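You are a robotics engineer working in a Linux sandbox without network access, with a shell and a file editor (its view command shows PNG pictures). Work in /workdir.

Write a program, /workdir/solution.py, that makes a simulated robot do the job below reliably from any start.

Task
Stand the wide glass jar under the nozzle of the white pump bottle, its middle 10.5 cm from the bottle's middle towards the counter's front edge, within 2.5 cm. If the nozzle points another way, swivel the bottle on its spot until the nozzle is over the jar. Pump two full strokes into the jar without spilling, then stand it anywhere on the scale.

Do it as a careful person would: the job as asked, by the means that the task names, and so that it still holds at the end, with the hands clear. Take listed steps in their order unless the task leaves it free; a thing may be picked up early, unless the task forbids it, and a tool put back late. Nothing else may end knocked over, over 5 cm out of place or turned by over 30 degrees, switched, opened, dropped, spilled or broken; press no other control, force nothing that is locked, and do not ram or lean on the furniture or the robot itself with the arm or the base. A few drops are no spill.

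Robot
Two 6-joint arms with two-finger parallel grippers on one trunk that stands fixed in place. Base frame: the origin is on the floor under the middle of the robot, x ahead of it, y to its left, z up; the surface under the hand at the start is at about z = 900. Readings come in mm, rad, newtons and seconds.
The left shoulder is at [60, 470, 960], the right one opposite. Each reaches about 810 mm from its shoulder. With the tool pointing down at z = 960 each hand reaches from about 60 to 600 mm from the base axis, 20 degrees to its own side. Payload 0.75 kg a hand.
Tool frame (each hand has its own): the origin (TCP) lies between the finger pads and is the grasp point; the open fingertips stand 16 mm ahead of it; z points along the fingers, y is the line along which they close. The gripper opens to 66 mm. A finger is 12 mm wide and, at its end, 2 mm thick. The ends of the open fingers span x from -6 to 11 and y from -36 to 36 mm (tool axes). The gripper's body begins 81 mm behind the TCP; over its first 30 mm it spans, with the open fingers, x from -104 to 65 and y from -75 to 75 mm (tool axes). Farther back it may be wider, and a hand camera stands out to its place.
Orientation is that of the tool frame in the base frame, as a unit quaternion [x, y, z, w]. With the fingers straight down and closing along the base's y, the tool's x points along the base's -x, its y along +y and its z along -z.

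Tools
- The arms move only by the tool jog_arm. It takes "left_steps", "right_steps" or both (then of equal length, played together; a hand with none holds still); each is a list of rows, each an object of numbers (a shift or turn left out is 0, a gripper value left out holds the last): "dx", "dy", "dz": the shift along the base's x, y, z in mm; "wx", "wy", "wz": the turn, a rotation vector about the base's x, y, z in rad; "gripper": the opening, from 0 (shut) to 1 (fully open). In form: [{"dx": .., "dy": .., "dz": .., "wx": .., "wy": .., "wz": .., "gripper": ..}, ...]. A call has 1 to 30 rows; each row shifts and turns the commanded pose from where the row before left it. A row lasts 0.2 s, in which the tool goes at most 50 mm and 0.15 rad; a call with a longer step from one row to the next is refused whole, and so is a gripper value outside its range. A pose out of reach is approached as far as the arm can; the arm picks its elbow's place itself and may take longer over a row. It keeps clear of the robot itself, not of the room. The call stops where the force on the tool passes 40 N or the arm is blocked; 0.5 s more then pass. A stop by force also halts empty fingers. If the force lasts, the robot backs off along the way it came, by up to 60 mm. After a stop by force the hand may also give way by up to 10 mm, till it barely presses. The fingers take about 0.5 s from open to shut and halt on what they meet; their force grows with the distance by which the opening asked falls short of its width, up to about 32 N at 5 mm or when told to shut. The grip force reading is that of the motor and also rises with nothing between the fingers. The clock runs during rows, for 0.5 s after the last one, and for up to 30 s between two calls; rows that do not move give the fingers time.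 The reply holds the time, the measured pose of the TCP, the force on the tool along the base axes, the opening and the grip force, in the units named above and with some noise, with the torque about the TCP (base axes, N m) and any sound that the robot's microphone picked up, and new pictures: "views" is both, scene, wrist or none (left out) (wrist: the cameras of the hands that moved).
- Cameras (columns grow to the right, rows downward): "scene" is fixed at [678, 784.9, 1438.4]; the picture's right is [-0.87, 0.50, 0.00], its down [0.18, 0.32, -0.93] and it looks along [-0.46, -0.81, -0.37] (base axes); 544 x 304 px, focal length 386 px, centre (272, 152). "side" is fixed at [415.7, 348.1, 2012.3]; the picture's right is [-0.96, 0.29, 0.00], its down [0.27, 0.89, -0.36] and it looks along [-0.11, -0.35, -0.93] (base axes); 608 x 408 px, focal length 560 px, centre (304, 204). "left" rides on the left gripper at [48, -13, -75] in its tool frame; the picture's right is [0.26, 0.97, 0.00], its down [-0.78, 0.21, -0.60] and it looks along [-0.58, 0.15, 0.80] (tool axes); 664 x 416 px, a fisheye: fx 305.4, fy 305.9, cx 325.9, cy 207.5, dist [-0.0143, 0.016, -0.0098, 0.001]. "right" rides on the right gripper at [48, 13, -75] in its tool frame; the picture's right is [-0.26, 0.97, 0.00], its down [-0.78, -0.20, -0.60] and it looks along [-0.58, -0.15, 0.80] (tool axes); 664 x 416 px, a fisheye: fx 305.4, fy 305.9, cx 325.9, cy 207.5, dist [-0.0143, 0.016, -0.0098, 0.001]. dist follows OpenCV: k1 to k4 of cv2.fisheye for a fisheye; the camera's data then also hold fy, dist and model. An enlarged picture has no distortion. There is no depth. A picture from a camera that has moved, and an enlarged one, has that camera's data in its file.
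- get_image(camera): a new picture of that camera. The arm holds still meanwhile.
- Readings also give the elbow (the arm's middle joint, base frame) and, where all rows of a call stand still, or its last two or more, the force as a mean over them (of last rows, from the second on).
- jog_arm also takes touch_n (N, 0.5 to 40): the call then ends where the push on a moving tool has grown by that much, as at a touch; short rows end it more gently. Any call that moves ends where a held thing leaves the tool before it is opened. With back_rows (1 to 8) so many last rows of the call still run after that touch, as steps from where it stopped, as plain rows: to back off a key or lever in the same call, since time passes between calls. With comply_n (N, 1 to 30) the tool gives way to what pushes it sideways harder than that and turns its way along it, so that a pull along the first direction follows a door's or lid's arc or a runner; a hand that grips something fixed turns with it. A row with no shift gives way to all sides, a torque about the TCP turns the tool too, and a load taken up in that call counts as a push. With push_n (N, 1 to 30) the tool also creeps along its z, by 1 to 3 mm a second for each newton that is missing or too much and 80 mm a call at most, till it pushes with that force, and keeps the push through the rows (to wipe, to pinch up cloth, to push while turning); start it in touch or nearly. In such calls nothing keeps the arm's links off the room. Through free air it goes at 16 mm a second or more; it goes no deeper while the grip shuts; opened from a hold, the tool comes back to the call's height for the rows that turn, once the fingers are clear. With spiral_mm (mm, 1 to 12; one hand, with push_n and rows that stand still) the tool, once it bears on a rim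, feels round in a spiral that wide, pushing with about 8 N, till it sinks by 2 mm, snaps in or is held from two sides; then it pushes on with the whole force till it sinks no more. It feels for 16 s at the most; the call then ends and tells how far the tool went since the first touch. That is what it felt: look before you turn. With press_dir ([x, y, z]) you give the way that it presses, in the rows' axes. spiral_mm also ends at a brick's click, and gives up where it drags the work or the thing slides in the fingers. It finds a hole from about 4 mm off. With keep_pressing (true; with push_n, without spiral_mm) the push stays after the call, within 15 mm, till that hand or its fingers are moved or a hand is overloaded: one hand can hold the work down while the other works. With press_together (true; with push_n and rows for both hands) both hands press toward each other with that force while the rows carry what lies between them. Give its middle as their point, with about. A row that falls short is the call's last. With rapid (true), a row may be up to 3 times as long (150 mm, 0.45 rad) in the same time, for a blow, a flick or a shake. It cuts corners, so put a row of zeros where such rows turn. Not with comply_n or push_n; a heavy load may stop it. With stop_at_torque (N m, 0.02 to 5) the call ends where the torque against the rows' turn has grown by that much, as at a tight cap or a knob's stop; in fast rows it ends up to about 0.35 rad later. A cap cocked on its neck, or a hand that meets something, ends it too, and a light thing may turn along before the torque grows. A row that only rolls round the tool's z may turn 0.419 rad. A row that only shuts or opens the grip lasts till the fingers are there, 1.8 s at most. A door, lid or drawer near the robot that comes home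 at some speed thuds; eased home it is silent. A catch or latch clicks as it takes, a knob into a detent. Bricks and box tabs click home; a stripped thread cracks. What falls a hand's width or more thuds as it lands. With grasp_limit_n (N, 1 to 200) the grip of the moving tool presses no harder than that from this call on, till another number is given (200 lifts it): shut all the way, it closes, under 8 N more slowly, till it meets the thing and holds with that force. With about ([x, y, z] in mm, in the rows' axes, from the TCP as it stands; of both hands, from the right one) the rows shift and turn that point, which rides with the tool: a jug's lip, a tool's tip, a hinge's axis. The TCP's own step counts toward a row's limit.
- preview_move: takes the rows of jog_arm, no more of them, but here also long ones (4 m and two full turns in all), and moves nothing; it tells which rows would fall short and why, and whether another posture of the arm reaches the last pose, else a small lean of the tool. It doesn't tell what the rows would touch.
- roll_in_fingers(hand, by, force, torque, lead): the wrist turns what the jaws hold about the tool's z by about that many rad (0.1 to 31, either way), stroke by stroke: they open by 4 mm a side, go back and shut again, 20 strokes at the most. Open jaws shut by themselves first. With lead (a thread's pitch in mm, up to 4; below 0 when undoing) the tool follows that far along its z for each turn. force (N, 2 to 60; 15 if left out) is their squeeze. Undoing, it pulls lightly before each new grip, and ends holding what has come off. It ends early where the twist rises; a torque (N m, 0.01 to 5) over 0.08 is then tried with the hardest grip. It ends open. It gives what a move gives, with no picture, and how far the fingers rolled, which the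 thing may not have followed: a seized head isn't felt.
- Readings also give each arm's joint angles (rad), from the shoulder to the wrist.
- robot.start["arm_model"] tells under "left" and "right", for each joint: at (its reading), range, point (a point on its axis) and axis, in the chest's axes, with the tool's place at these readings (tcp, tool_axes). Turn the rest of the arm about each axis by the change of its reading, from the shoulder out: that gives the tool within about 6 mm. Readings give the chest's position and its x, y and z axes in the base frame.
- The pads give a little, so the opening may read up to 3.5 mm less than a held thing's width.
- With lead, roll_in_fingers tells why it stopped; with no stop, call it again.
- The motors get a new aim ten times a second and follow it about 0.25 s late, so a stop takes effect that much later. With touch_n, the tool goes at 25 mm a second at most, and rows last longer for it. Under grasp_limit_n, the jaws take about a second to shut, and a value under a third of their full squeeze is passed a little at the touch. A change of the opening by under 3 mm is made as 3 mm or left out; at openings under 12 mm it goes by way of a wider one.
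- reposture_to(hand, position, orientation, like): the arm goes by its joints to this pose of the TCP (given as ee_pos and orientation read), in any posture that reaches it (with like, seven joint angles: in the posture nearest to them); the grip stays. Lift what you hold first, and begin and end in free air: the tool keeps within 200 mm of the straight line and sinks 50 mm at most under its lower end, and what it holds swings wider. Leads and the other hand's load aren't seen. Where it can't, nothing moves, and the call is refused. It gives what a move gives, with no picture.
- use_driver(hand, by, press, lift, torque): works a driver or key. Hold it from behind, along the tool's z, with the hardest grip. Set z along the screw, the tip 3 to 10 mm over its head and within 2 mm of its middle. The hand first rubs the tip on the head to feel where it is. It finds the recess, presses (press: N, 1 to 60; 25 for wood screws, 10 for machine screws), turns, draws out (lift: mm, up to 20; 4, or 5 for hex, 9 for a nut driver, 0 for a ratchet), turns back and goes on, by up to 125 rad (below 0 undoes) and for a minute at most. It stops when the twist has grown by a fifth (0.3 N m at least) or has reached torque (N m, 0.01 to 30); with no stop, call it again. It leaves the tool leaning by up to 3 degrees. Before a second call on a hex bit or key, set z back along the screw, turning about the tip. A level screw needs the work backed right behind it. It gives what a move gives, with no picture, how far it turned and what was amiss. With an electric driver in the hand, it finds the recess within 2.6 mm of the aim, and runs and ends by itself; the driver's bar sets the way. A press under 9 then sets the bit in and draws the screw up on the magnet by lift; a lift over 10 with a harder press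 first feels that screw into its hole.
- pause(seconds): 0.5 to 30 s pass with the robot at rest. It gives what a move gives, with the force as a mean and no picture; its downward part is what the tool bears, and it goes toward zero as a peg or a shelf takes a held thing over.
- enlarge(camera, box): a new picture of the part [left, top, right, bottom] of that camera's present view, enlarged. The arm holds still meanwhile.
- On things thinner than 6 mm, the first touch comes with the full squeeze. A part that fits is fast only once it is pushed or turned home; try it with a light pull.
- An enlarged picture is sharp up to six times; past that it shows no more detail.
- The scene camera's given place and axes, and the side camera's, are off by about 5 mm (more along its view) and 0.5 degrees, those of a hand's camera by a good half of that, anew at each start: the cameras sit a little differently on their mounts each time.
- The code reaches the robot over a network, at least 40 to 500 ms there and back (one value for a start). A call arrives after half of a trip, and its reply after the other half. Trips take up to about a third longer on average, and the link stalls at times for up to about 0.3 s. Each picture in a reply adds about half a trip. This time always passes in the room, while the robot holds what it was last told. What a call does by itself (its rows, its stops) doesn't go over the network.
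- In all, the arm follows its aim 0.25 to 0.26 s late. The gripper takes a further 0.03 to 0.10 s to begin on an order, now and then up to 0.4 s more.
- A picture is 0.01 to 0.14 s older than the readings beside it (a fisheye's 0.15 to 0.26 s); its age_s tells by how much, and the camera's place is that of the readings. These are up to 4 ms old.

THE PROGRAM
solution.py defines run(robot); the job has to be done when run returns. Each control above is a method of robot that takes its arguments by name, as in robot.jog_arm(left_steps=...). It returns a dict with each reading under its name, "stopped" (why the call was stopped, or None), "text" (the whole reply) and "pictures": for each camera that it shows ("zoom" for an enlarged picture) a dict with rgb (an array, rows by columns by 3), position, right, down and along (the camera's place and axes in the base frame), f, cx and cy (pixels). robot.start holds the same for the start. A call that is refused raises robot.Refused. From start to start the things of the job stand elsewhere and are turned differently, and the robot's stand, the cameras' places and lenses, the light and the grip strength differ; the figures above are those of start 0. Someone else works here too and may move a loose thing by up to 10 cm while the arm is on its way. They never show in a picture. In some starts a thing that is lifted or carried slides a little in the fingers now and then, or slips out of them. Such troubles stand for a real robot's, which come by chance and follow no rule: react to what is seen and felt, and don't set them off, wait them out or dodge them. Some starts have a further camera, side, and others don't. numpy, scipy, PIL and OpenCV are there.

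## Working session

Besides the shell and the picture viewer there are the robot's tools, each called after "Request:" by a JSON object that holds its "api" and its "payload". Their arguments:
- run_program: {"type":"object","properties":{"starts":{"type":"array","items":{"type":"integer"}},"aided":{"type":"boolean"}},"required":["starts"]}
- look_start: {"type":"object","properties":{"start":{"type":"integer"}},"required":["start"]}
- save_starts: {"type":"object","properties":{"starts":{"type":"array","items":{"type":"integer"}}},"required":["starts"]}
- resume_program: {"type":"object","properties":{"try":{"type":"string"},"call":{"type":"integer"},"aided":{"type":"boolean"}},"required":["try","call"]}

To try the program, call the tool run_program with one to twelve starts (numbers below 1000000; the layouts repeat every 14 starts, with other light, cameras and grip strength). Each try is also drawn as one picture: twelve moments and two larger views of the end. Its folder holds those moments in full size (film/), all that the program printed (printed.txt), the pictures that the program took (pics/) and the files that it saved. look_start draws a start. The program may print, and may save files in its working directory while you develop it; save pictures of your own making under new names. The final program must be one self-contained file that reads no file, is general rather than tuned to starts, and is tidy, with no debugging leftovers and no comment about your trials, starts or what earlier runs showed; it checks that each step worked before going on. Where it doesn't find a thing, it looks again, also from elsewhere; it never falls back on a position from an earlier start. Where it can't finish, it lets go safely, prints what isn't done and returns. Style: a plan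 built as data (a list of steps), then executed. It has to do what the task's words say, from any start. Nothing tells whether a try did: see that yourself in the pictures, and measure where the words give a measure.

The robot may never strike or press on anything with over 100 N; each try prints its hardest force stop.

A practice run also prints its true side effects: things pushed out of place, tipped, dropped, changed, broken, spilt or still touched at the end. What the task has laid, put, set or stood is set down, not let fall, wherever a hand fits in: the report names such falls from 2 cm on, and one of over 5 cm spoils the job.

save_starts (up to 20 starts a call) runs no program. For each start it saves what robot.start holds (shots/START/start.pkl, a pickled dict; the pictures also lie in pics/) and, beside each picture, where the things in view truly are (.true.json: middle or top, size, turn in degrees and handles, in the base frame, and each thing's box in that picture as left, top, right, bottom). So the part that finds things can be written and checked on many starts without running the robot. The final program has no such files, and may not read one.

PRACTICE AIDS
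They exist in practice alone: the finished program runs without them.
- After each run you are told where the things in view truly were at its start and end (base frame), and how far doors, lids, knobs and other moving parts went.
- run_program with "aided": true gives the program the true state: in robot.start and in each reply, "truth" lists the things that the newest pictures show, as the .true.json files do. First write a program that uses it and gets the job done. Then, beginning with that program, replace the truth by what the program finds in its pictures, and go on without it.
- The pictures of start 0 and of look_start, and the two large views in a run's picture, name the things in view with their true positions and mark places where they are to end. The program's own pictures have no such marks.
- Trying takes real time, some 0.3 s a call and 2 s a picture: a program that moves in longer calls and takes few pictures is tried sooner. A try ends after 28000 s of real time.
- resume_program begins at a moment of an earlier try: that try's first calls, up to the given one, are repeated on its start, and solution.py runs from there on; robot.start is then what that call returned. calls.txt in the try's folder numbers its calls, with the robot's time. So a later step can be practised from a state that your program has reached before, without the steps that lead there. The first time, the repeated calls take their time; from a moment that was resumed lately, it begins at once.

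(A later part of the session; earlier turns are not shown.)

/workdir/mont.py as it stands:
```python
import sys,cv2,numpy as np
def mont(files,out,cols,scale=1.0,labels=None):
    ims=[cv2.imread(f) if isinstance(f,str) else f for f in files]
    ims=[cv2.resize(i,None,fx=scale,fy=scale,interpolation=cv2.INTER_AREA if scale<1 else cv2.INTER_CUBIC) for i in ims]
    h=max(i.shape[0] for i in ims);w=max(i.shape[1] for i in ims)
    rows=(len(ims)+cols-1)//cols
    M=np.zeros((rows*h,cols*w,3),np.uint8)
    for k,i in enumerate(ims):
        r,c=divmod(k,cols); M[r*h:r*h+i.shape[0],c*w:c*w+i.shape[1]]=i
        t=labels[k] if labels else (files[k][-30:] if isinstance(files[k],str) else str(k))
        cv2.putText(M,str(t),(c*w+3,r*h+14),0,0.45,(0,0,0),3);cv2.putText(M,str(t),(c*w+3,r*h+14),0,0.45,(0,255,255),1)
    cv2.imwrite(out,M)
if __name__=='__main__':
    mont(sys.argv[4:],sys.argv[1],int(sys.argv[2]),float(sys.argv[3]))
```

```bash
cd /workdir; mkdir -p dev; cat > dev/xlib.py <<'E'
import pickle, numpy as np, cv2
from scipy.spatial.transform import Rotation as Rot
def unit(v): return np.asarray(v,float)/np.linalg.norm(v)
def toolR(az,pitch,roll=0):
    az,pitch=np.radians(az),np.radians(pitch)
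    z=np.array([np.cos(az)*np.cos(pitch),np.sin(az)*np.cos(pitch),-np.sin(pitch)])
    y=np.array([-np.sin(az),np.cos(az),0])
    return np.column_stack([np.cross(y,z),y,z])@Rot.from_rotvec([0,0,np.radians(roll)]).as_matrix()
def proj(p,P):
    d=np.atleast_2d(P)-p['position']; x,y,z=d@p['right'],d@p['down'],d@p['along']
    if p.get('model')=='fisheye':
        r=np.hypot(x,y)+1e-9; t=np.arctan2(r,z); k=p['dist']; td=t*(1+k[0]*t**2+k[1]*t**4+k[2]*t**6+k[3]*t**8)
        return np.stack([p['cx']+p['f']*td*x/r,p['cy']+p['fy']*td*y/r],-1)
    return np.stack([p['cx']+p['f']*x/z,p['cy']+p['f']*y/z],-1)
class X:
    def __init__(s,robot):
        s.r=robot; s.last=robot.start; s.log=[('start',robot.start)]
        s.cmd={h:(np.array(robot.start[h+'_ee_pos'],float),Rot.from_quat(robot.start[h+'_orientation']).as_matrix()) for h in('left','right')}
        s.truth={t['name']:t for t in robot.start.get('truth',[])} if isinstance(robot.start.get('truth'),list) else robot.start.get('truth')
    def rec(s,tag,r):
        s.log.append((tag,r))
        if 'left_ee_pos' in r: s.last=r
        return r
    def go(s,h,p,R=None,g=None,v=30,w=0.1,hold=0,tag='',**kw):
        p0,R0=s.cmd[h]; R=R0 if R is None else R; p=np.array(p,float)
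        rv=Rot.from_matrix(R@R0.T).as_rotvec(); n=int(max(1,np.ceil(np.linalg.norm(p-p0)/v),np.ceil(np.linalg.norm(rv)/w)))
        row=dict(zip(('dx','dy','dz','wx','wy','wz'),map(float,[*((p-p0)/n),*(rv/n)])))
        if g is not None: row['gripper']=g
        rows=[row]*n+[{'dx':0}]*hold
        while rows:
            k=dict(kw)
            if len(rows)>30: k.pop('views',None)
            r=s.r.jog_arm(**{h+'_steps':rows[:30]},**k); rows=rows[30:]
            if r['stopped']: break
        s.cmd[h]=(p,R); s.rec(tag,r); s.show(h,tag); return r
    def show(s,h,tag):
        r=s.last;p,R=s.cmd[h]
        e=Rot.from_matrix(Rot.from_quat(r[h+'_orientation']).as_matrix()@R.T).as_rotvec()
        print(f"{tag:10s} t={r['time']:.1f} {h[0]} cmd",p.round(1),'err',(np.array(r[h+'_ee_pos'])-p).round(1),'rot',np.degrees(e).round(1),'F',r[h+'_contact_force'],'w',r[h+'_width'],r[h+'_finger_force'],r['stopped'] or '')
    def zoom(s,cam,P,half,tag=''):
        p=s.r.start['pictures'][cam]; u=proj(p,P)[0]; H,W=p['rgb'].shape[:2]
        b=[int(max(0,u[0]-half)),int(max(0,u[1]-half)),int(min(W,u[0]+half)),int(min(H,u[1]+half))]
        try: r=s.r.enlarge(camera=cam,box=b); r['box']=b; return s.rec(tag,r)
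        except s.r.Refused as e: print('refused',e)
    def save(s):
        pickle.dump(s.log,open('log.pkl','wb'))
E
cat > dev/x1.py <<'E'
def run(robot):
    x=X(robot); print(type(robot.start['truth']), str(robot.start['truth'])[:300])
    T=x.truth; J=np.array(T['rinsing jar']['centre']); B=np.array(T['pouring medium pump']['handles'][0])
    for c in ('side','scene'):
        r=x.zoom(c,J,45,'jar'); r=x.zoom(c,B-[30,0,80],70,'pump')
    print(r['text']); print({k:(v if k!='rgb' else v.shape) for k,v in r['pictures']['zoom'].items()}, r.keys())
    x.zoom('scene',[300,470,1240],110,'grip')
    x.zoom('scene',[300,-470,1240],50,'grip')
    for k,(az,pt,back,up) in enumerate([(50,90,0,130),(50,70,120,0),(50,50,120,0),(50,50,60,0)]):
        R=toolR(az,pt); p=np.array([J[0],J[1],1015])-back*R[:,2]+[0,0,up]
        r=x.go('right',p,R,views='both',tag=f'look{k}')
    print(r['text'])
    x.zoom('scene',p+[0,0,60],60,'grip')
    x.go('right',p+[0,0,120],R,tag='up')
    for k,(az,pt,back) in enumerate([(-45,45,200),(-45,30,100),(-45,30,40)]):
        R=toolR(az,pt); p=B+[0,0,30]-back*R[:,2]
        r=x.go('left',p,R,views='both',tag=f'lookB{k}')
    x.zoom('scene',p+[-50,50,40],90,'grip')
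    x.zoom('side',p+[-50,50,40],110,'grip')
    x.save()
E
cat dev/xlib.py dev/x1.py > solution.py
```

```text
(no output)
```

Request:
{"api": "run_program", "payload": {"starts": [2], "aided": true}}

```text
start 2: the program ran to its end; ended at 16 s after 17 calls; force stops 0; side effects: none; picture: runs/004_start2/film.png
truly, at the start (base frame, mm): rinsing jar middle [331.0, -161.0, 957.0], turned -83.0 degrees; supply counter top [490.0, 0.0, 900.0], turned -90.0 degrees; pouring medium pump middle [511.0, 24.0, 1114.0], slid to -0.0 (shut 0.0, open 20.0); kitchen scale pan top [352.0, 200.0, 918.0], turned -90.0 degrees; lid middle [402.0, 451.0, 1041.0], turned -98.0 degrees; lid middle [392.0, 356.0, 1041.0], turned -67.0 degrees; lid middle [423.0, 576.0, 1041.0], turned -94.0 degrees; large paint bottle middle [402.0, 451.0, 974.0], turned -98.0 degrees; large paint bottle middle [392.0, 356.0, 974.0], turned -67.0 degrees; large paint bottle middle [423.0, 576.0, 974.0], turned -94.0 degrees; painting rag middle [531.0, -561.0, 901.0], its own corners [[360.0, -419.0, 902.0], [389.0, -721.0, 902.0], [692.0, -697.0, 901.0], [663.0, -396.0, 901.0]], 100% lying open; kitchen scale middle [334.0, 200.0, 909.0], turned -90.0 degrees; art brush middle [635.0, -319.0, 1026.0], turned -72.0 degrees; art brush middle [645.0, -312.0, 1026.0], turned -40.0 degrees; kitchen scale tare button middle [248.0, 145.0, 919.0], slid to -0.0 (shut 0.0, open 2.0); art brush middle [643.0, -285.0, 1024.0], turned 5.0 degrees
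truly, at the end (base frame, mm): rinsing jar middle [331.0, -161.0, 957.0], turned -83.0 degrees; supply counter top [490.0, 0.0, 900.0], turned -90.0 degrees; pouring medium pump middle [511.0, 24.0, 1114.0], slid to -0.0 (shut 0.0, open 20.0); kitchen scale pan top [352.0, 200.0, 918.0], turned -90.0 degrees; pouring medium bottle middle [528.0, 24.0, 991.0], turned -90.0 degrees; kitchen scale middle [334.0, 200.0, 909.0], turned -90.0 degrees; lid middle [392.0, 356.0, 1041.0], turned -67.0 degrees; kitchen scale tare button middle [248.0, 145.0, 919.0], slid to -0.0 (shut 0.0, open 2.0); large paint bottle middle [392.0, 356.0, 974.0], turned -67.0 degrees; art brush middle [643.0, -285.0, 1024.0], turned 5.0 degrees; art brush middle [635.0, -319.0, 1026.0], turned -72.0 degrees; art brush middle [650.0, -295.0, 1026.0], turned 8.0 degrees; art brush middle [645.0, -312.0, 1026.0], turned -40.0 degrees; tall glass middle [628.0, -299.0, 975.0], turned -90.0 degrees; lid middle [402.0, 451.0, 1041.0], turned -98.0 degrees
truly, parts that move: pouring medium pump slides from 0 (shut) to 20 (open) mm: -0 at the start, -0 to -0 on the way, -0 at the end; kitchen scale tare button slides from 0 (shut) to 2 (open) mm: -0 at the start, -0 to -0 on the way, -0 at the end
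<class 'list'> [{'name': 'rinsing jar', 'centre': [331.0, -161.0, 957.0], 'size': [84.0, 84.0, 115.0], 'yaw': -83.0, 'tilt': 0, 'foot_top_z': [900.0, 1015.0]}, {'name': 'supply counter', 'top': [490.0, 0.0, 900.0], 'size': [1460.0, 460.0], 'yaw': -90.0}, {'name': 'pouring medium pump', 'centre': [511.0, 24.0, 1114
2.17 times; it has an f, cx and cy of its own
{'position': array([ 519.6, -822.7, 1515.7]), 'right': array([0.9726, 0.2326, 0.    ]), 'down': array([ 0.095 , -0.3973, -0.9128]), 'along': array([-0.2123,  0.8877, -0.4085]), 'f': 818.7, 'cx': 122.2, 'cy': 76.0, 'age_s': 0.04, 'rgb': (304, 544, 3)} dict_keys(['stopped', 'text', '2.17 times; it has an f, cx and cy of its own', 'truth', 'pictures', 'box'])
look0      t=3.5 r cmd [ 331. -161. 1145.] err [ 0.9 -1.4 -1.6] rot [-0.2  0.2 -0.3] F [-11.5, -14.0, -14.3] w 66.0 0.0 
look1      t=5.2 r cmd [ 304.6 -192.4 1127.8] err [ 1.8  1.9 -7.1] rot [-1.1  0.9  0.1] F [10.1, 9.9, 8.1] w 66.0 0.0 
look2      t=6.6 r cmd [ 281.4 -220.1 1106.9] err [ 1.5  3.5 -4.2] rot [-0.9  0.8  0.2] F [8.0, 5.1, 7.0] w 66.0 0.0 
look3      t=7.7 r cmd [ 306.2 -190.5 1061. ] err [-3.8 -1.2  5.1] rot [ 0.1 -0.1  0.4] F [-0.2, 0.3, 7.3] w 66.0 0.0 
time: 7.7
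left_ee_pos: [300.3, 470.5, 1157.9]
left_orientation: [0.001, 1.0, 0.001, -0.004]
left_contact_force: [-1.0, 1.0, -1.1]
left_ft_torque: [-0.07, -0.23, -0.06]
left_width: 66.0
left_finger_force: 0.1
left_joint angles: [0.0, -0.335, 0.0, 1.585, -0.002, 1.902, -0.003]
left_elbow: [17.9, 469.9, 1262.8]
right_ee_pos: [302.4, -191.7, 1066.1]
right_orientation: [-0.4, 0.85, 0.146, 0.311]
right_contact_force: [-0.2, 0.3, 7.3]
right_ft_torque: [-0.24, 0.25, 0.0]
right_width: 66.0
right_finger_force: 0.0
right_joint angles: [0.841, -0.382, 0.0, 2.093, 0.033, 0.73, -0.054]
right_elbow: [21.9, -512.3, 1261.0]
right joints allow a turn about the tool's z of: [2.967, -2.967]
chest position: [-0.1, -0.2, 960.1]
chest axes: [[1.0, 0.0, 0.0], [0.0, 1.0, 0.0], [0.0, 0.0, 1.0]]
up         t=9.2 r cmd [ 306.2 -190.5 1181. ] err [-3.1 -1.6 -1.7] rot [-0.1 -0.1  0.1] F [-5.2, -8.2, -10.3] w 66.0 0.0 
lookB0     t=12.6 l cmd [ 428.   124.  1297.4] err [-0.1 -1.3 -4. ] rot [0.4 0.5 0.3] F [-13.3, 12.5, -20.5] w 66.0 0.1 
lookB1     t=14.1 l cmd [ 466.8   85.2 1206. ] err [  5.2  -6.  -20.3] rot [1.7 1.6 0. ] F [15.1, -13.9, 9.2] w 66.0 0.1 
lookB2     t=15.2 l cmd [ 503.5   48.5 1176. ] err [-1.5  2.5 -6.5] rot [ 0.7  0.9 -0. ] F [-14.3, 13.0, -8.1] w 66.0 0.0
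```

```bash
cd /workdir; ls runs/*/ runs/*/pics; cat runs/*/calls.txt | cut -c1-200; python3 mont.py v/a.png 3 1 runs/004_start2/pics/*zoom*.png
```

```text
runs/004_start2/:
calls.txt
film
film.png
log.pkl
pics
printed.txt
solution.py

runs/004_start2/pics:
000_left.json
000_left.png
000_right.json
000_right.png
000_scene.json
000_scene.png
000_side.json
000_side.png
001_zoom.json
001_zoom.png
002_zoom.json
002_zoom.png
003_zoom.json
003_zoom.png
004_zoom.json
004_zoom.png
005_zoom.json
005_zoom.png
006_zoom.json
006_zoom.png
007_right.json
007_right.png
007_scene.json
007_scene.png
008_right.json
008_right.png
008_scene.json
008_scene.png
009_right.json
009_right.png
009_scene.json
009_scene.png
010_right.json
010_right.png
010_scene.json
010_scene.png
011_zoom.json
011_zoom.png
013_left.json
013_left.png
013_scene.json
013_scene.png
014_left.json
014_left.png
014_scene.json
014_scene.png
015_left.json
015_left.png
015_scene.json
015_scene.png
016_zoom.json
016_zoom.png
017_zoom.json
017_zoom.png
1 0.1 s enlarge
2 0.2 s enlarge
3 0.3 s enlarge
4 0.4 s enlarge
5 0.5 s enlarge
6 0.7 s enlarge
7 3.5 s jog_arm
8 5.2 s jog_arm
9 6.6 s jog_arm
10 7.7 s jog_arm
11 7.8 s enlarge
12 9.2 s jog_arm
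13 12.6 s jog_arm
14 14.1 s jog_arm
15 15.2 s jog_arm
16 15.3 s enlarge
17 15.4 s enlarge
```

View /workdir/v/a.png

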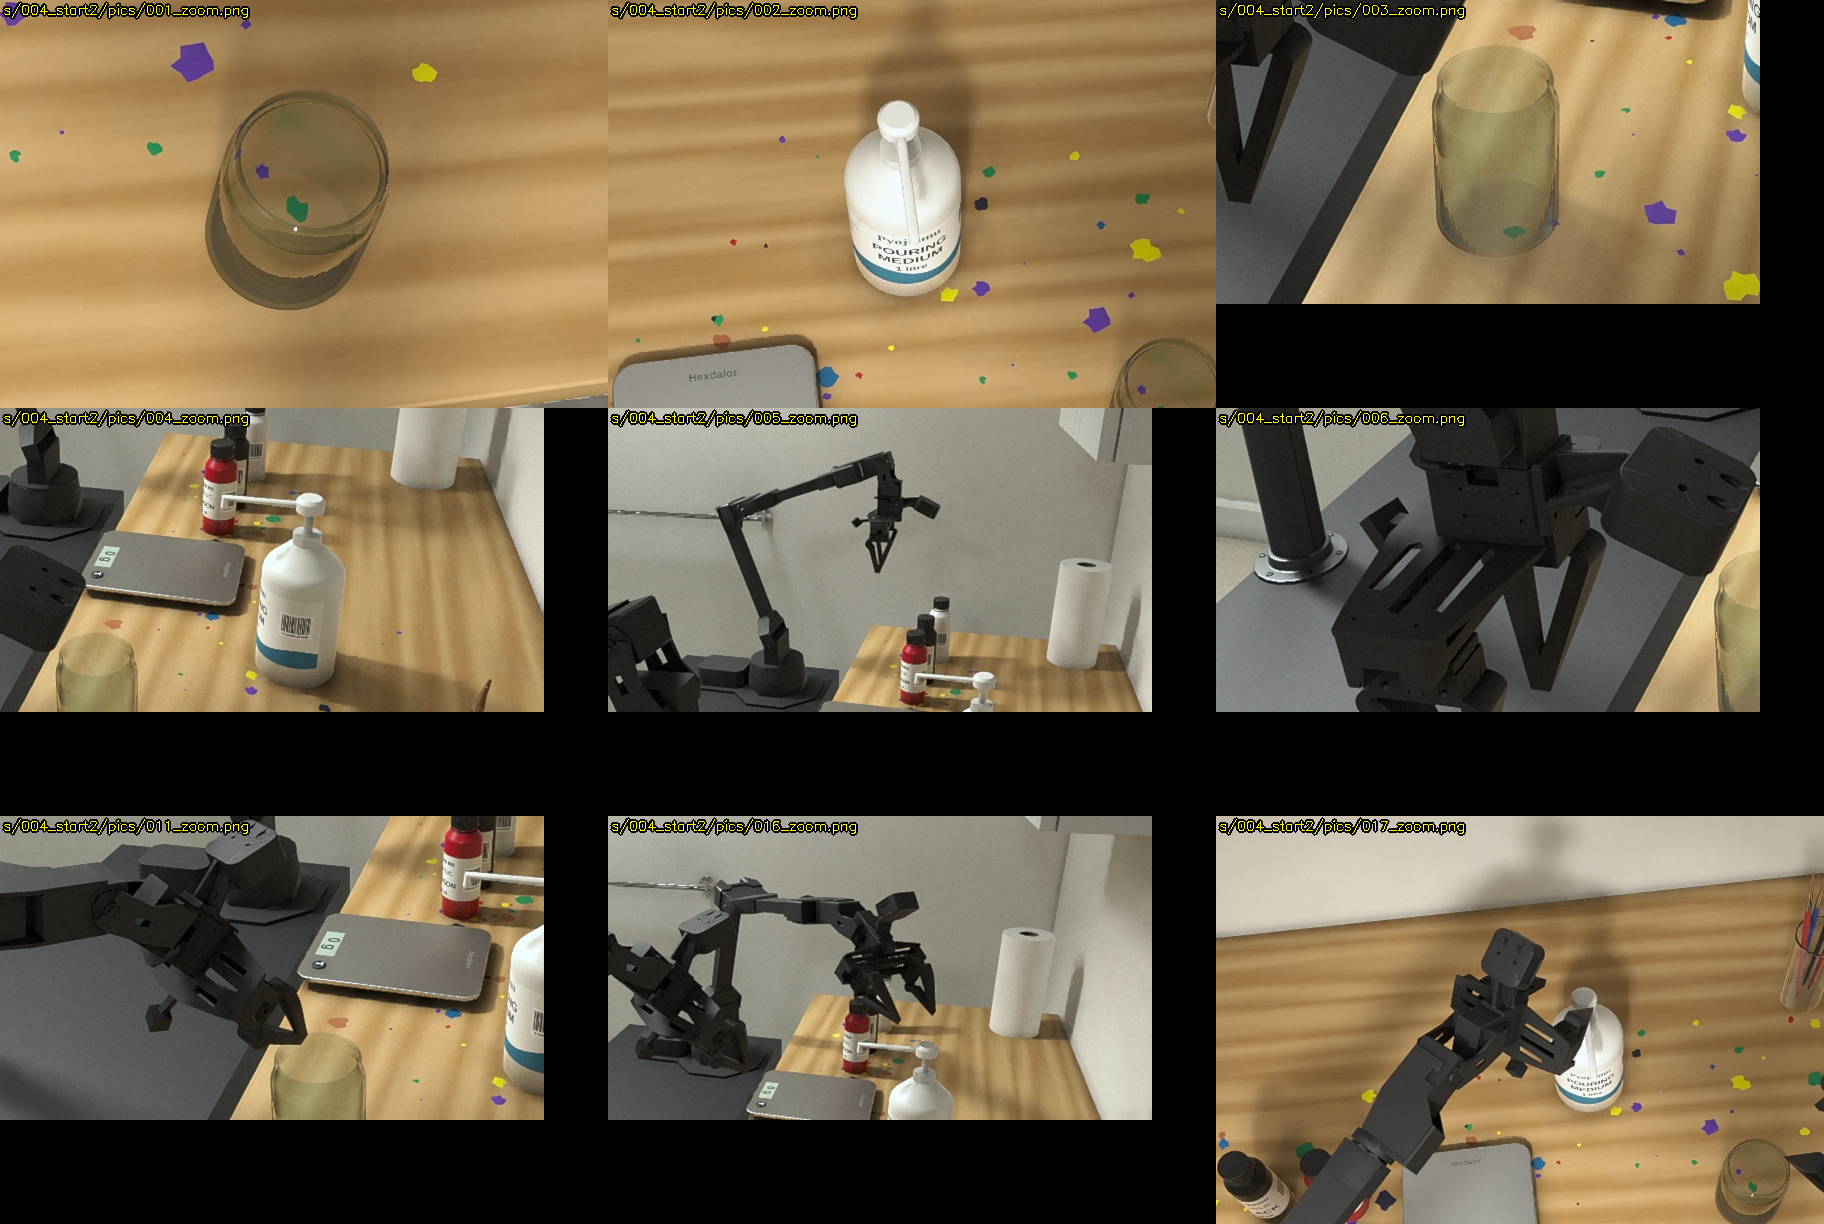

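```bash
cd /workdir; cat > dev/ov.py <<'E'
import sys; sys.path.insert(0,'/workdir'); sys.path.insert(0,'/workdir/dev')
from xlib import *
from mont import mont
def circ(c,r,z,n=60):
    a=np.linspace(0,2*np.pi,n); return np.stack([c[0]+r*np.cos(a),c[1]+r*np.sin(a),np.full(n,z)],-1)
def draw(im,p,P,col=(0,255,0)):
    for u in proj(p,P):
        if np.all(np.abs(u)<5000): cv2.circle(im,(int(round(u[0]-.5)),int(round(u[1]-.5))),1,col,-1)
def bgr(p): return np.ascontiguousarray(p['rgb'][:,:,::-1])
E
cat > dev/t1.py <<'E'
from ov import *
L=pickle.load(open('runs/004_start2/log.pkl','rb'))
ims=[];lab=[]
for tag,r in L:
    for c in('left','right'):
        if c in r['pictures']:
            p=r['pictures'][c]; im=bgr(p)
            J=(331,-161);B=(528,24)
            for P in (circ(J,39,1015),circ(J,42,900),circ(B,45,900),circ(B,15,1126,20)): draw(im,p,P)
            ims.append(im);lab.append(tag+c)
mont(ims,'v/a.png',3,1,lab)
E
python3 dev/t1.py
```

```text
(no output)
```

View /workdir/v/a.png

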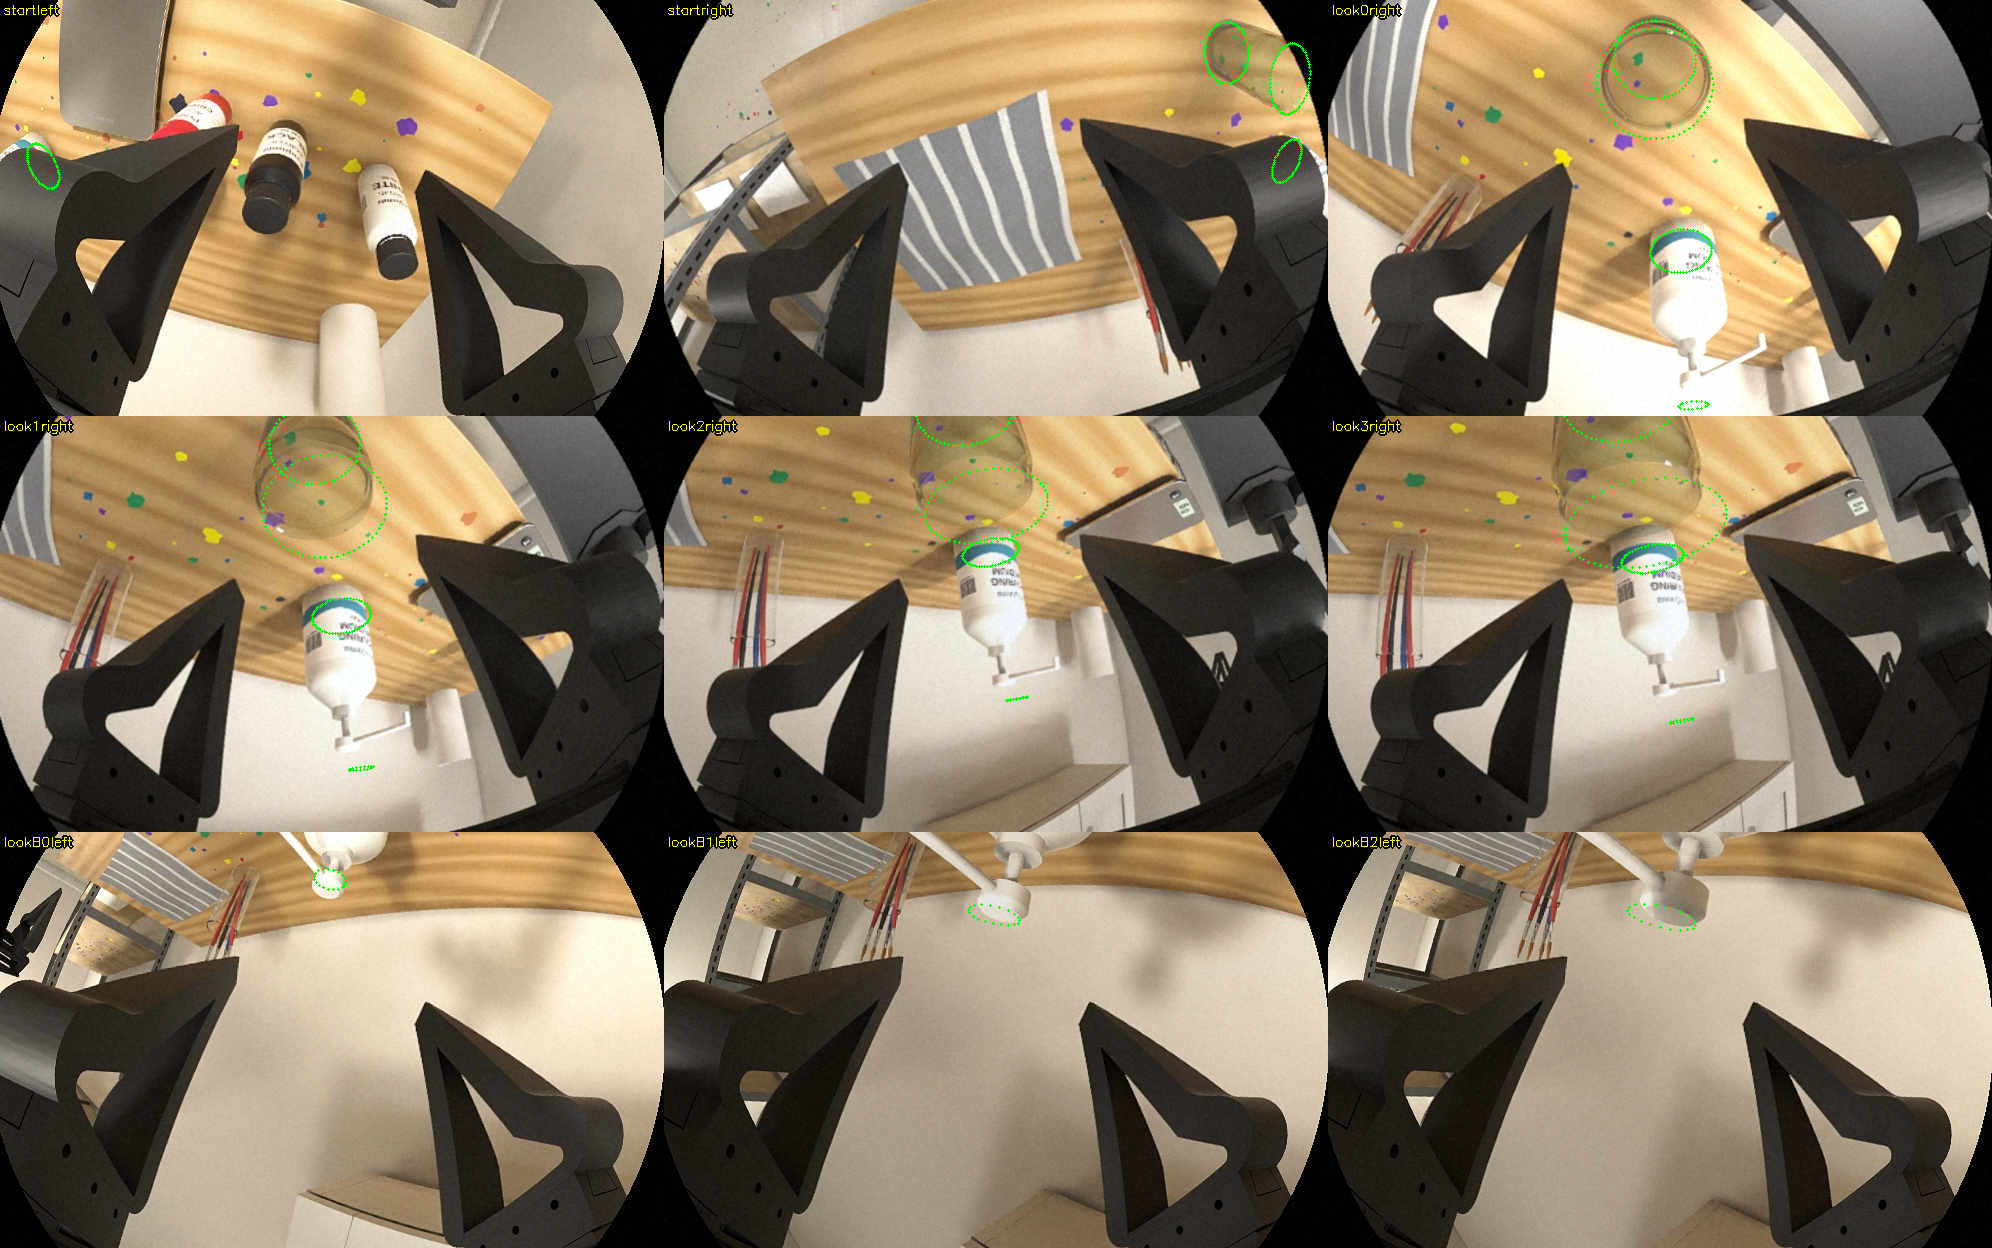

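```bash
cd /workdir; cat > dev/t2.py <<'E'
from ov import *
L=pickle.load(open('runs/004_start2/log.pkl','rb'))
ims=[];lab=[]
def ch(p):
    a=np.log(cv2.GaussianBlur(p['rgb'].astype(np.float32),(0,0),1.0)+3)
    u=a[...,0]-a[...,1]; v=a[...,1]-a[...,2]
    return u,v
for i,c in ((1,'zoom'),(3,'zoom'),(7,'right'),(9,'right')):
    p=L[i][1]['pictures'][c]; u,v=ch(p)
    ims.append(bgr(p))
    ims.append(cv2.applyColorMap(np.clip(u*600,0,255).astype(np.uint8),cv2.COLORMAP_TURBO))
    ims.append(cv2.applyColorMap(np.clip(128+(u-0.5*v)*1000,0,255).astype(np.uint8),cv2.COLORMAP_TURBO))
mont(ims,'v/a.png',3,0.9)
E
python3 dev/t2.py
```

```text
(no output)
```

View /workdir/v/a.png

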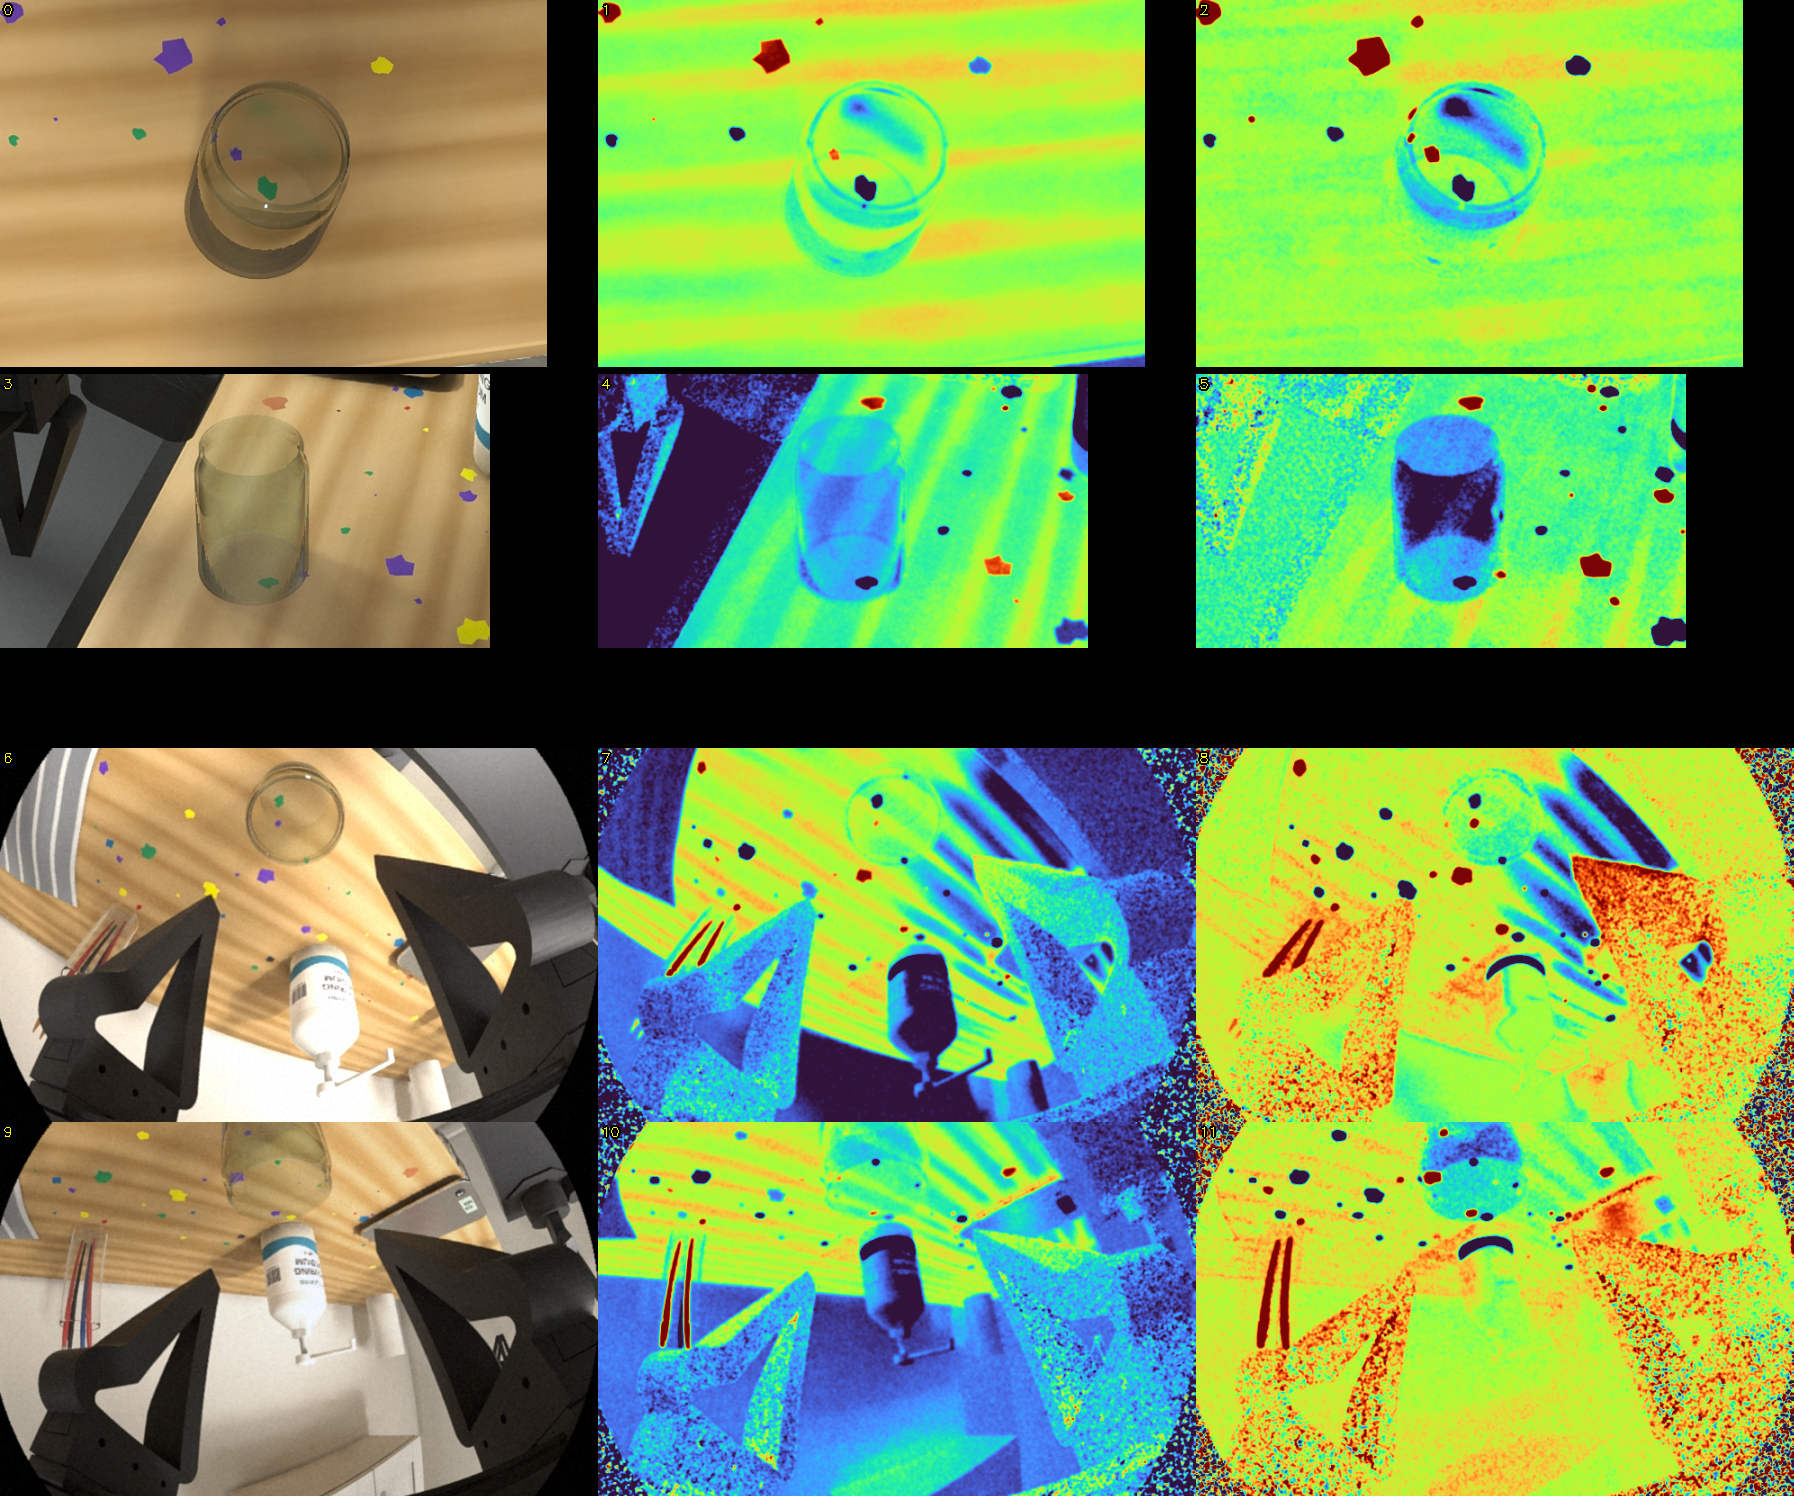

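```bash
cd /workdir; cat > dev/x2.py <<'E'
def run(robot):
    x=X(robot)
    T=x.truth; J=np.array(T['rinsing jar']['centre']); B=np.array(T['pouring medium pump']['handles'][0])
    x.zoom('scene',J,40,'jar'); x.zoom('scene',B-[30,0,110],65,'pump'); x.zoom('scene',B-[50,0,20],25,'head'); x.zoom('side',B-[50,0,20],35,'head')
    x.zoom('side',T['kitchen scale']['centre'],70,'scale')
    C=robot.start['pictures']['scene']['position']
    p=np.array([380,-230,1170.]); d=p-C; az=np.degrees(np.arctan2(d[1],d[0]))-90
    for k,(a,g) in enumerate([(az,1),(az,0),(az+90,0),(az+90,1),(az-90,1)]):
        x.go('right',p,toolR(a,90),g=g,hold=3,tag=f'g{k}',views='wrist')
        x.zoom('scene',p+[0,0,75],75,'grip')
    # closed-loop settling
    for tgt,R in (([330,-150,1120],toolR(50,55)),([420,0,1200],toolR(52,45)),([350,-100,1080],toolR(52,45))):
        tgt=np.array(tgt,float); x.go('right',tgt,R,tag='tgt')
        for i in range(5):
            e=tgt-np.array(x.last['right_ee_pos']); er=Rot.from_matrix(R@Rot.from_quat(x.last['right_orientation']).as_matrix().T).as_rotvec()
            print('   miss',e.round(1),np.degrees(er).round(1))
            x.go('right',x.cmd['right'][0]+e,Rot.from_rotvec(er).as_matrix()@x.cmd['right'][1],hold=1,tag='fix')
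    x.save()
E
cat dev/xlib.py dev/x2.py > solution.py
```

```text
(no output)
```

Request:
{"api": "run_program", "payload": {"starts": [3], "aided": true}}

```text
start 3: the program ran to its end; ended at 58 s after 34 calls; force stops 0; side effects: none; picture: runs/005_start3/film.png
truly, at the start (base frame, mm): rinsing jar middle [326.0, -150.0, 957.0], turned -83.0 degrees; supply counter top [490.0, 0.0, 900.0], turned -90.0 degrees; pouring medium pump middle [520.0, 13.0, 1114.0], slid to -0.0 (shut 0.0, open 20.0); kitchen scale pan top [368.0, 200.0, 918.0], turned -90.0 degrees; lid middle [418.0, 451.0, 1041.0], turned -98.0 degrees; lid middle [409.0, 356.0, 1041.0], turned -67.0 degrees; lid middle [440.0, 576.0, 1041.0], turned -93.0 degrees; large paint bottle middle [418.0, 451.0, 974.0], turned -98.0 degrees; large paint bottle middle [409.0, 356.0, 974.0], turned -67.0 degrees; large paint bottle middle [440.0, 576.0, 974.0], turned -93.0 degrees; painting rag middle [531.0, -561.0, 901.0], its own corners [[360.0, -419.0, 902.0], [389.0, -721.0, 902.0], [692.0, -697.0, 901.0], [663.0, -396.0, 901.0]], 100% lying open; kitchen scale middle [350.0, 200.0, 909.0], turned -90.0 degrees; art brush middle [635.0, -319.0, 1026.0], turned -72.0 degrees; art brush middle [645.0, -312.0, 1026.0], turned -40.0 degrees; kitchen scale tare button middle [264.0, 145.0, 919.0], slid to -0.0 (shut 0.0, open 2.0); art brush middle [643.0, -285.0, 1024.0], turned 5.0 degrees
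truly, at the end (base frame, mm): rinsing jar middle [326.0, -150.0, 957.0], turned -83.0 degrees; supply counter top [490.0, 0.0, 900.0], turned -90.0 degrees; pouring medium pump middle [520.0, 13.0, 1114.0], slid to -0.0 (shut 0.0, open 20.0); kitchen scale pan top [368.0, 200.0, 918.0], turned -90.0 degrees; lid middle [418.0, 451.0, 1041.0], turned -98.0 degrees; lid middle [409.0, 356.0, 1041.0], turned -67.0 degrees; lid middle [440.0, 576.0, 1041.0], turned -93.0 degrees; large paint bottle middle [418.0, 451.0, 974.0], turned -98.0 degrees; pouring medium bottle middle [537.0, 13.0, 991.0], turned -90.0 degrees; large paint bottle middle [409.0, 356.0, 974.0], turned -67.0 degrees; large paint bottle middle [440.0, 576.0, 974.0], turned -93.0 degrees; kitchen scale tare button middle [264.0, 145.0, 919.0], slid to -0.0 (shut 0.0, open 2.0); kitchen scale middle [350.0, 200.0, 909.0], turned -90.0 degrees; art brush middle [643.0, -285.0, 1024.0], turned 5.0 degrees; art brush middle [650.0, -295.0, 1026.0], turned 8.0 degrees; art brush middle [635.0, -319.0, 1026.0], turned -72.0 degrees
truly, parts that move: pouring medium pump slides from 0 (shut) to 20 (open) mm: -0 at the start, -0 to -0 on the way, -0 at the end; kitchen scale tare button slides from 0 (shut) to 2 (open) mm: -0 at the start, -0 to -0 on the way, -0 at the end
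36.4 r cmd [ 331.2 -153.5 1132. ] err [ -1.9   3.  -13. ] rot [-0.9  0.8  0.1] F [0.9, 3.7, -4.2] w 65.8 0.2 
   miss [0.7 0.5 1. ] [-0.2 -0.  -0.1]
fix        t=37.6 r cmd [ 331.9 -153.  1133. ] err [ -0.9   0.7 -11.2] rot [-0.9  0.7 -0.3] F [-1.5, -3.8, -8.8] w 65.8 0.0 
   miss [-1.   2.3 -1.8] [0.1 0.2 0.4]
fix        t=38.9 r cmd [ 330.9 -150.7 1131.2] err [-1.1 -0.3 -8.9] rot [-1.   0.4 -0.5] F [-1.2, -3.7, -5.0] w 65.8 0.1 
   miss [ 0.2  1.  -2.3] [0.1 0.2 0.2]
fix        t=40.2 r cmd [ 331.1 -149.7 1128.9] err [-2.7  1.  -5.7] rot [-0.5  0.4 -0.2] F [-2.6, -1.8, -1.4] w 65.8 0.1 
tgt        t=42.7 r cmd [ 420.    0. 1200.] err [ 0.5  0.1 -4.4] rot [-0.5  0.4 -0.2] F [-14.5, -21.5, -17.8] w 65.8 0.0 
   miss [-0.5 -0.1  4.4] [ 0.5 -0.4  0.2]
fix        t=44.0 r cmd [ 4.1950e+02 -1.0000e-01  1.2044e+03] err [ 1.2  1.6 -7.9] rot [-0.7  0.3 -0.2] F [-6.9, -8.6, -7.2] w 65.8 0.0 
   miss [-0.7 -1.5  3.5] [ 0.2  0.  -0.1]
fix        t=45.2 r cmd [ 418.8   -1.6 1207.9] err [ 0.7  1.9 -6.4] rot [-0.8  0.3 -0. ] F [-14.2, -19.6, -16.8] w 65.8 0.0 
   miss [ 0.5 -0.3 -1.5] [ 0.1  0.1 -0.2]
fix        t=46.5 r cmd [ 419.3   -1.9 1206.4] err [  1.1   5.1 -12.7] rot [-1.   0.6  0.1] F [10.3, 14.1, 13.0] w 65.8 0.1 
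   miss [-0.4 -3.2  6.3] [ 0.2 -0.3 -0.1]
fix        t=47.8 r cmd [ 418.9   -5.1 1212.7] err [  1.4   7.5 -17.8] rot [-1.2  1.   0. ] F [13.5, 19.1, 14.8] w 65.8 0.0 
   miss [-0.3 -2.4  5.1] [ 0.2 -0.5  0.1]
fix        t=49.2 r cmd [ 418.6   -7.5 1217.8] err [  2.4   9.7 -23.1] rot [-1.5  1.1  0.1] F [3.2, 5.7, -0.8] w 65.8 0.1 
tgt        t=51.2 r cmd [ 350. -100. 1080.] err [  0.5   4.5 -11.1] rot [-1.5  0.9  0.3] F [8.7, 12.0, 3.0] w 65.8 0.1 
   miss [-0.5 -4.5 11.1] [ 1.5 -0.9 -0.3]
fix        t=52.6 r cmd [ 349.5 -104.5 1091.1] err [ -0.6   4.3 -12.2] rot [-1.6  0.7  0.1] F [9.0, 13.0, 4.1] w 65.8 0.0 
   miss [1.1 0.2 1.1] [0.1 0.2 0.1]
fix        t=53.8 r cmd [ 350.6 -104.3 1092.2] err [ -0.6   3.4 -12.8] rot [-1.2  0.9  0.1] F [6.1, 10.0, 2.4] w 65.8 0.1 
   miss [0.  0.9 0.6] [-0.4 -0.2  0.1]
fix        t=55.1 r cmd [ 350.6 -103.4 1092.8] err [  0.6   1.7 -13.6] rot [-1.1  0.8 -0.2] F [3.2, 2.8, -2.8] w 65.8 0.1 
   miss [-1.2  1.7  0.8] [-0.1  0.2  0.3]
fix        t=56.4 r cmd [ 349.4 -101.7 1093.6] err [  0.1   0.5 -13.3] rot [-1.1  0.6 -0.3] F [-1.2, -3.8, -8.2] w 65.8 0.1 
   miss [ 0.5  1.2 -0.3] [0.  0.1 0. ]
fix        t=57.7 r cmd [ 349.9 -100.5 1093.3] err [ -1.   -0.1 -12.3] rot [-1.3  0.5 -0.2] F [-1.8, -3.8, -5.3] w 65.8 0.1
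```

```bash
cd /workdir; head -12 runs/005_start3/printed.txt; cat > dev/t3.py <<'E'
from ov import *
L=pickle.load(open('runs/005_start3/log.pkl','rb'))
ims=[];lab=[]
for tag,r in L:
    if 'zoom' in r['pictures'] and tag!='grip':
        ims.append(bgr(r['pictures']['zoom']));lab.append(tag)
mont(ims,'v/a.png',3,1,lab)
ims=[];last=None
for tag,r in L:
    if 'right_ee_pos' in r: last=r
    if tag=='grip':
        p=r['pictures']['zoom']; P=np.array(last['right_ee_pos']); R=Rot.from_quat(last['right_orientation']).as_matrix()
        # rectify onto the tool plane facing the camera
        k=0 if abs(R[:,0]@p['right'])>0.7 else 1
        xs,zs=np.meshgrid(np.arange(-130,130,0.4),np.arange(-220,40,0.4))
        W=P+xs[...,None]*R[:,k]+zs[...,None]*R[:,2]
        u=proj(p,W.reshape(-1,3)).reshape(*xs.shape,2).astype(np.float32)
        im=cv2.remap(bgr(p),u[...,0]-.5,u[...,1]-.5,cv2.INTER_CUBIC); im=(255*(im/255.)**0.5).astype(np.uint8)
        for v in range(-120,130,20): 
            c=int((v+130)/0.4); cv2.line(im,(c,0),(c,650),(0,200,0),1); cv2.putText(im,str(v),(c+1,640),0,0.4,(0,0,255))
        for v in range(-220,40,20): 
            c=int((v+220)/0.4); cv2.line(im,(0,c),(650,c),(0,200,0),1); cv2.putText(im,str(v),(0,c-1),0,0.4,(0,0,255))
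        ims.append(im)
mont(ims,'v/b.png',3,1)
E
python3 dev/t3.py
```

```text
g0         t=6.0 r cmd [ 380. -230. 1170.] err [-1.5 -0.3 -1.1] rot [-0.3 -0.3 -0.1] F [-14.8, -11.8, -15.6] w 66.1 0.1 
g1         t=8.8 r cmd [ 380. -230. 1170.] err [-1.3 -0.1 -1.4] rot [-0.4 -0.2 -0.1] F [-14.1, -10.8, -15.1] w 0.0 24.4 
g2         t=14.2 r cmd [ 380. -230. 1170.] err [-1.1  1.  -1. ] rot [ 0.3  0.8 -0.1] F [-15.5, -11.1, -15.4] w 0.0 23.9 
g3         t=17.9 r cmd [ 380. -230. 1170.] err [-1.   1.  -0.8] rot [ 0.3  0.8 -0.1] F [-1.3, -1.0, -1.5] w 65.8 0.0 
g4         t=27.5 r cmd [ 380. -230. 1170.] err [-1.6  1.1 -0.7] rot [-1.3  0.4  0.3] F [-14.4, -10.7, -15.7] w 65.8 0.1 
tgt        t=33.8 r cmd [ 330. -150. 1120.] err [ -0.3   3.8 -10.8] rot [-1.2  0.7 -0. ] F [7.9, 12.2, 7.4] w 65.8 0.1 
   miss [ 0.3 -3.8 10.8] [ 1.2 -0.7  0. ]
fix        t=35.1 r cmd [ 330.3 -153.8 1130.8] err [ -1.2   3.5 -12. ] rot [-1.1  0.8  0.1] F [6.0, 10.5, 4.3] w 65.8 0.1 
   miss [0.9 0.3 1.2] [-0.2 -0.1 -0.1]
fix        t=36.4 r cmd [ 331.2 -153.5 1132. ] err [ -1.9   3.  -13. ] rot [-0.9  0.8  0.1] F [0.9, 3.7, -4.2] w 65.8 0.2 
   miss [0.7 0.5 1. ] [-0.2 -0.  -0.1]
fix        t=37.6 r cmd [ 331.9 -153.  1133. ] err [ -0.9   0.7 -11.2] rot [-0.9  0.7 -0.3] F [-1.5, -3.8, -8.8] w 65.8 0.0 
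```

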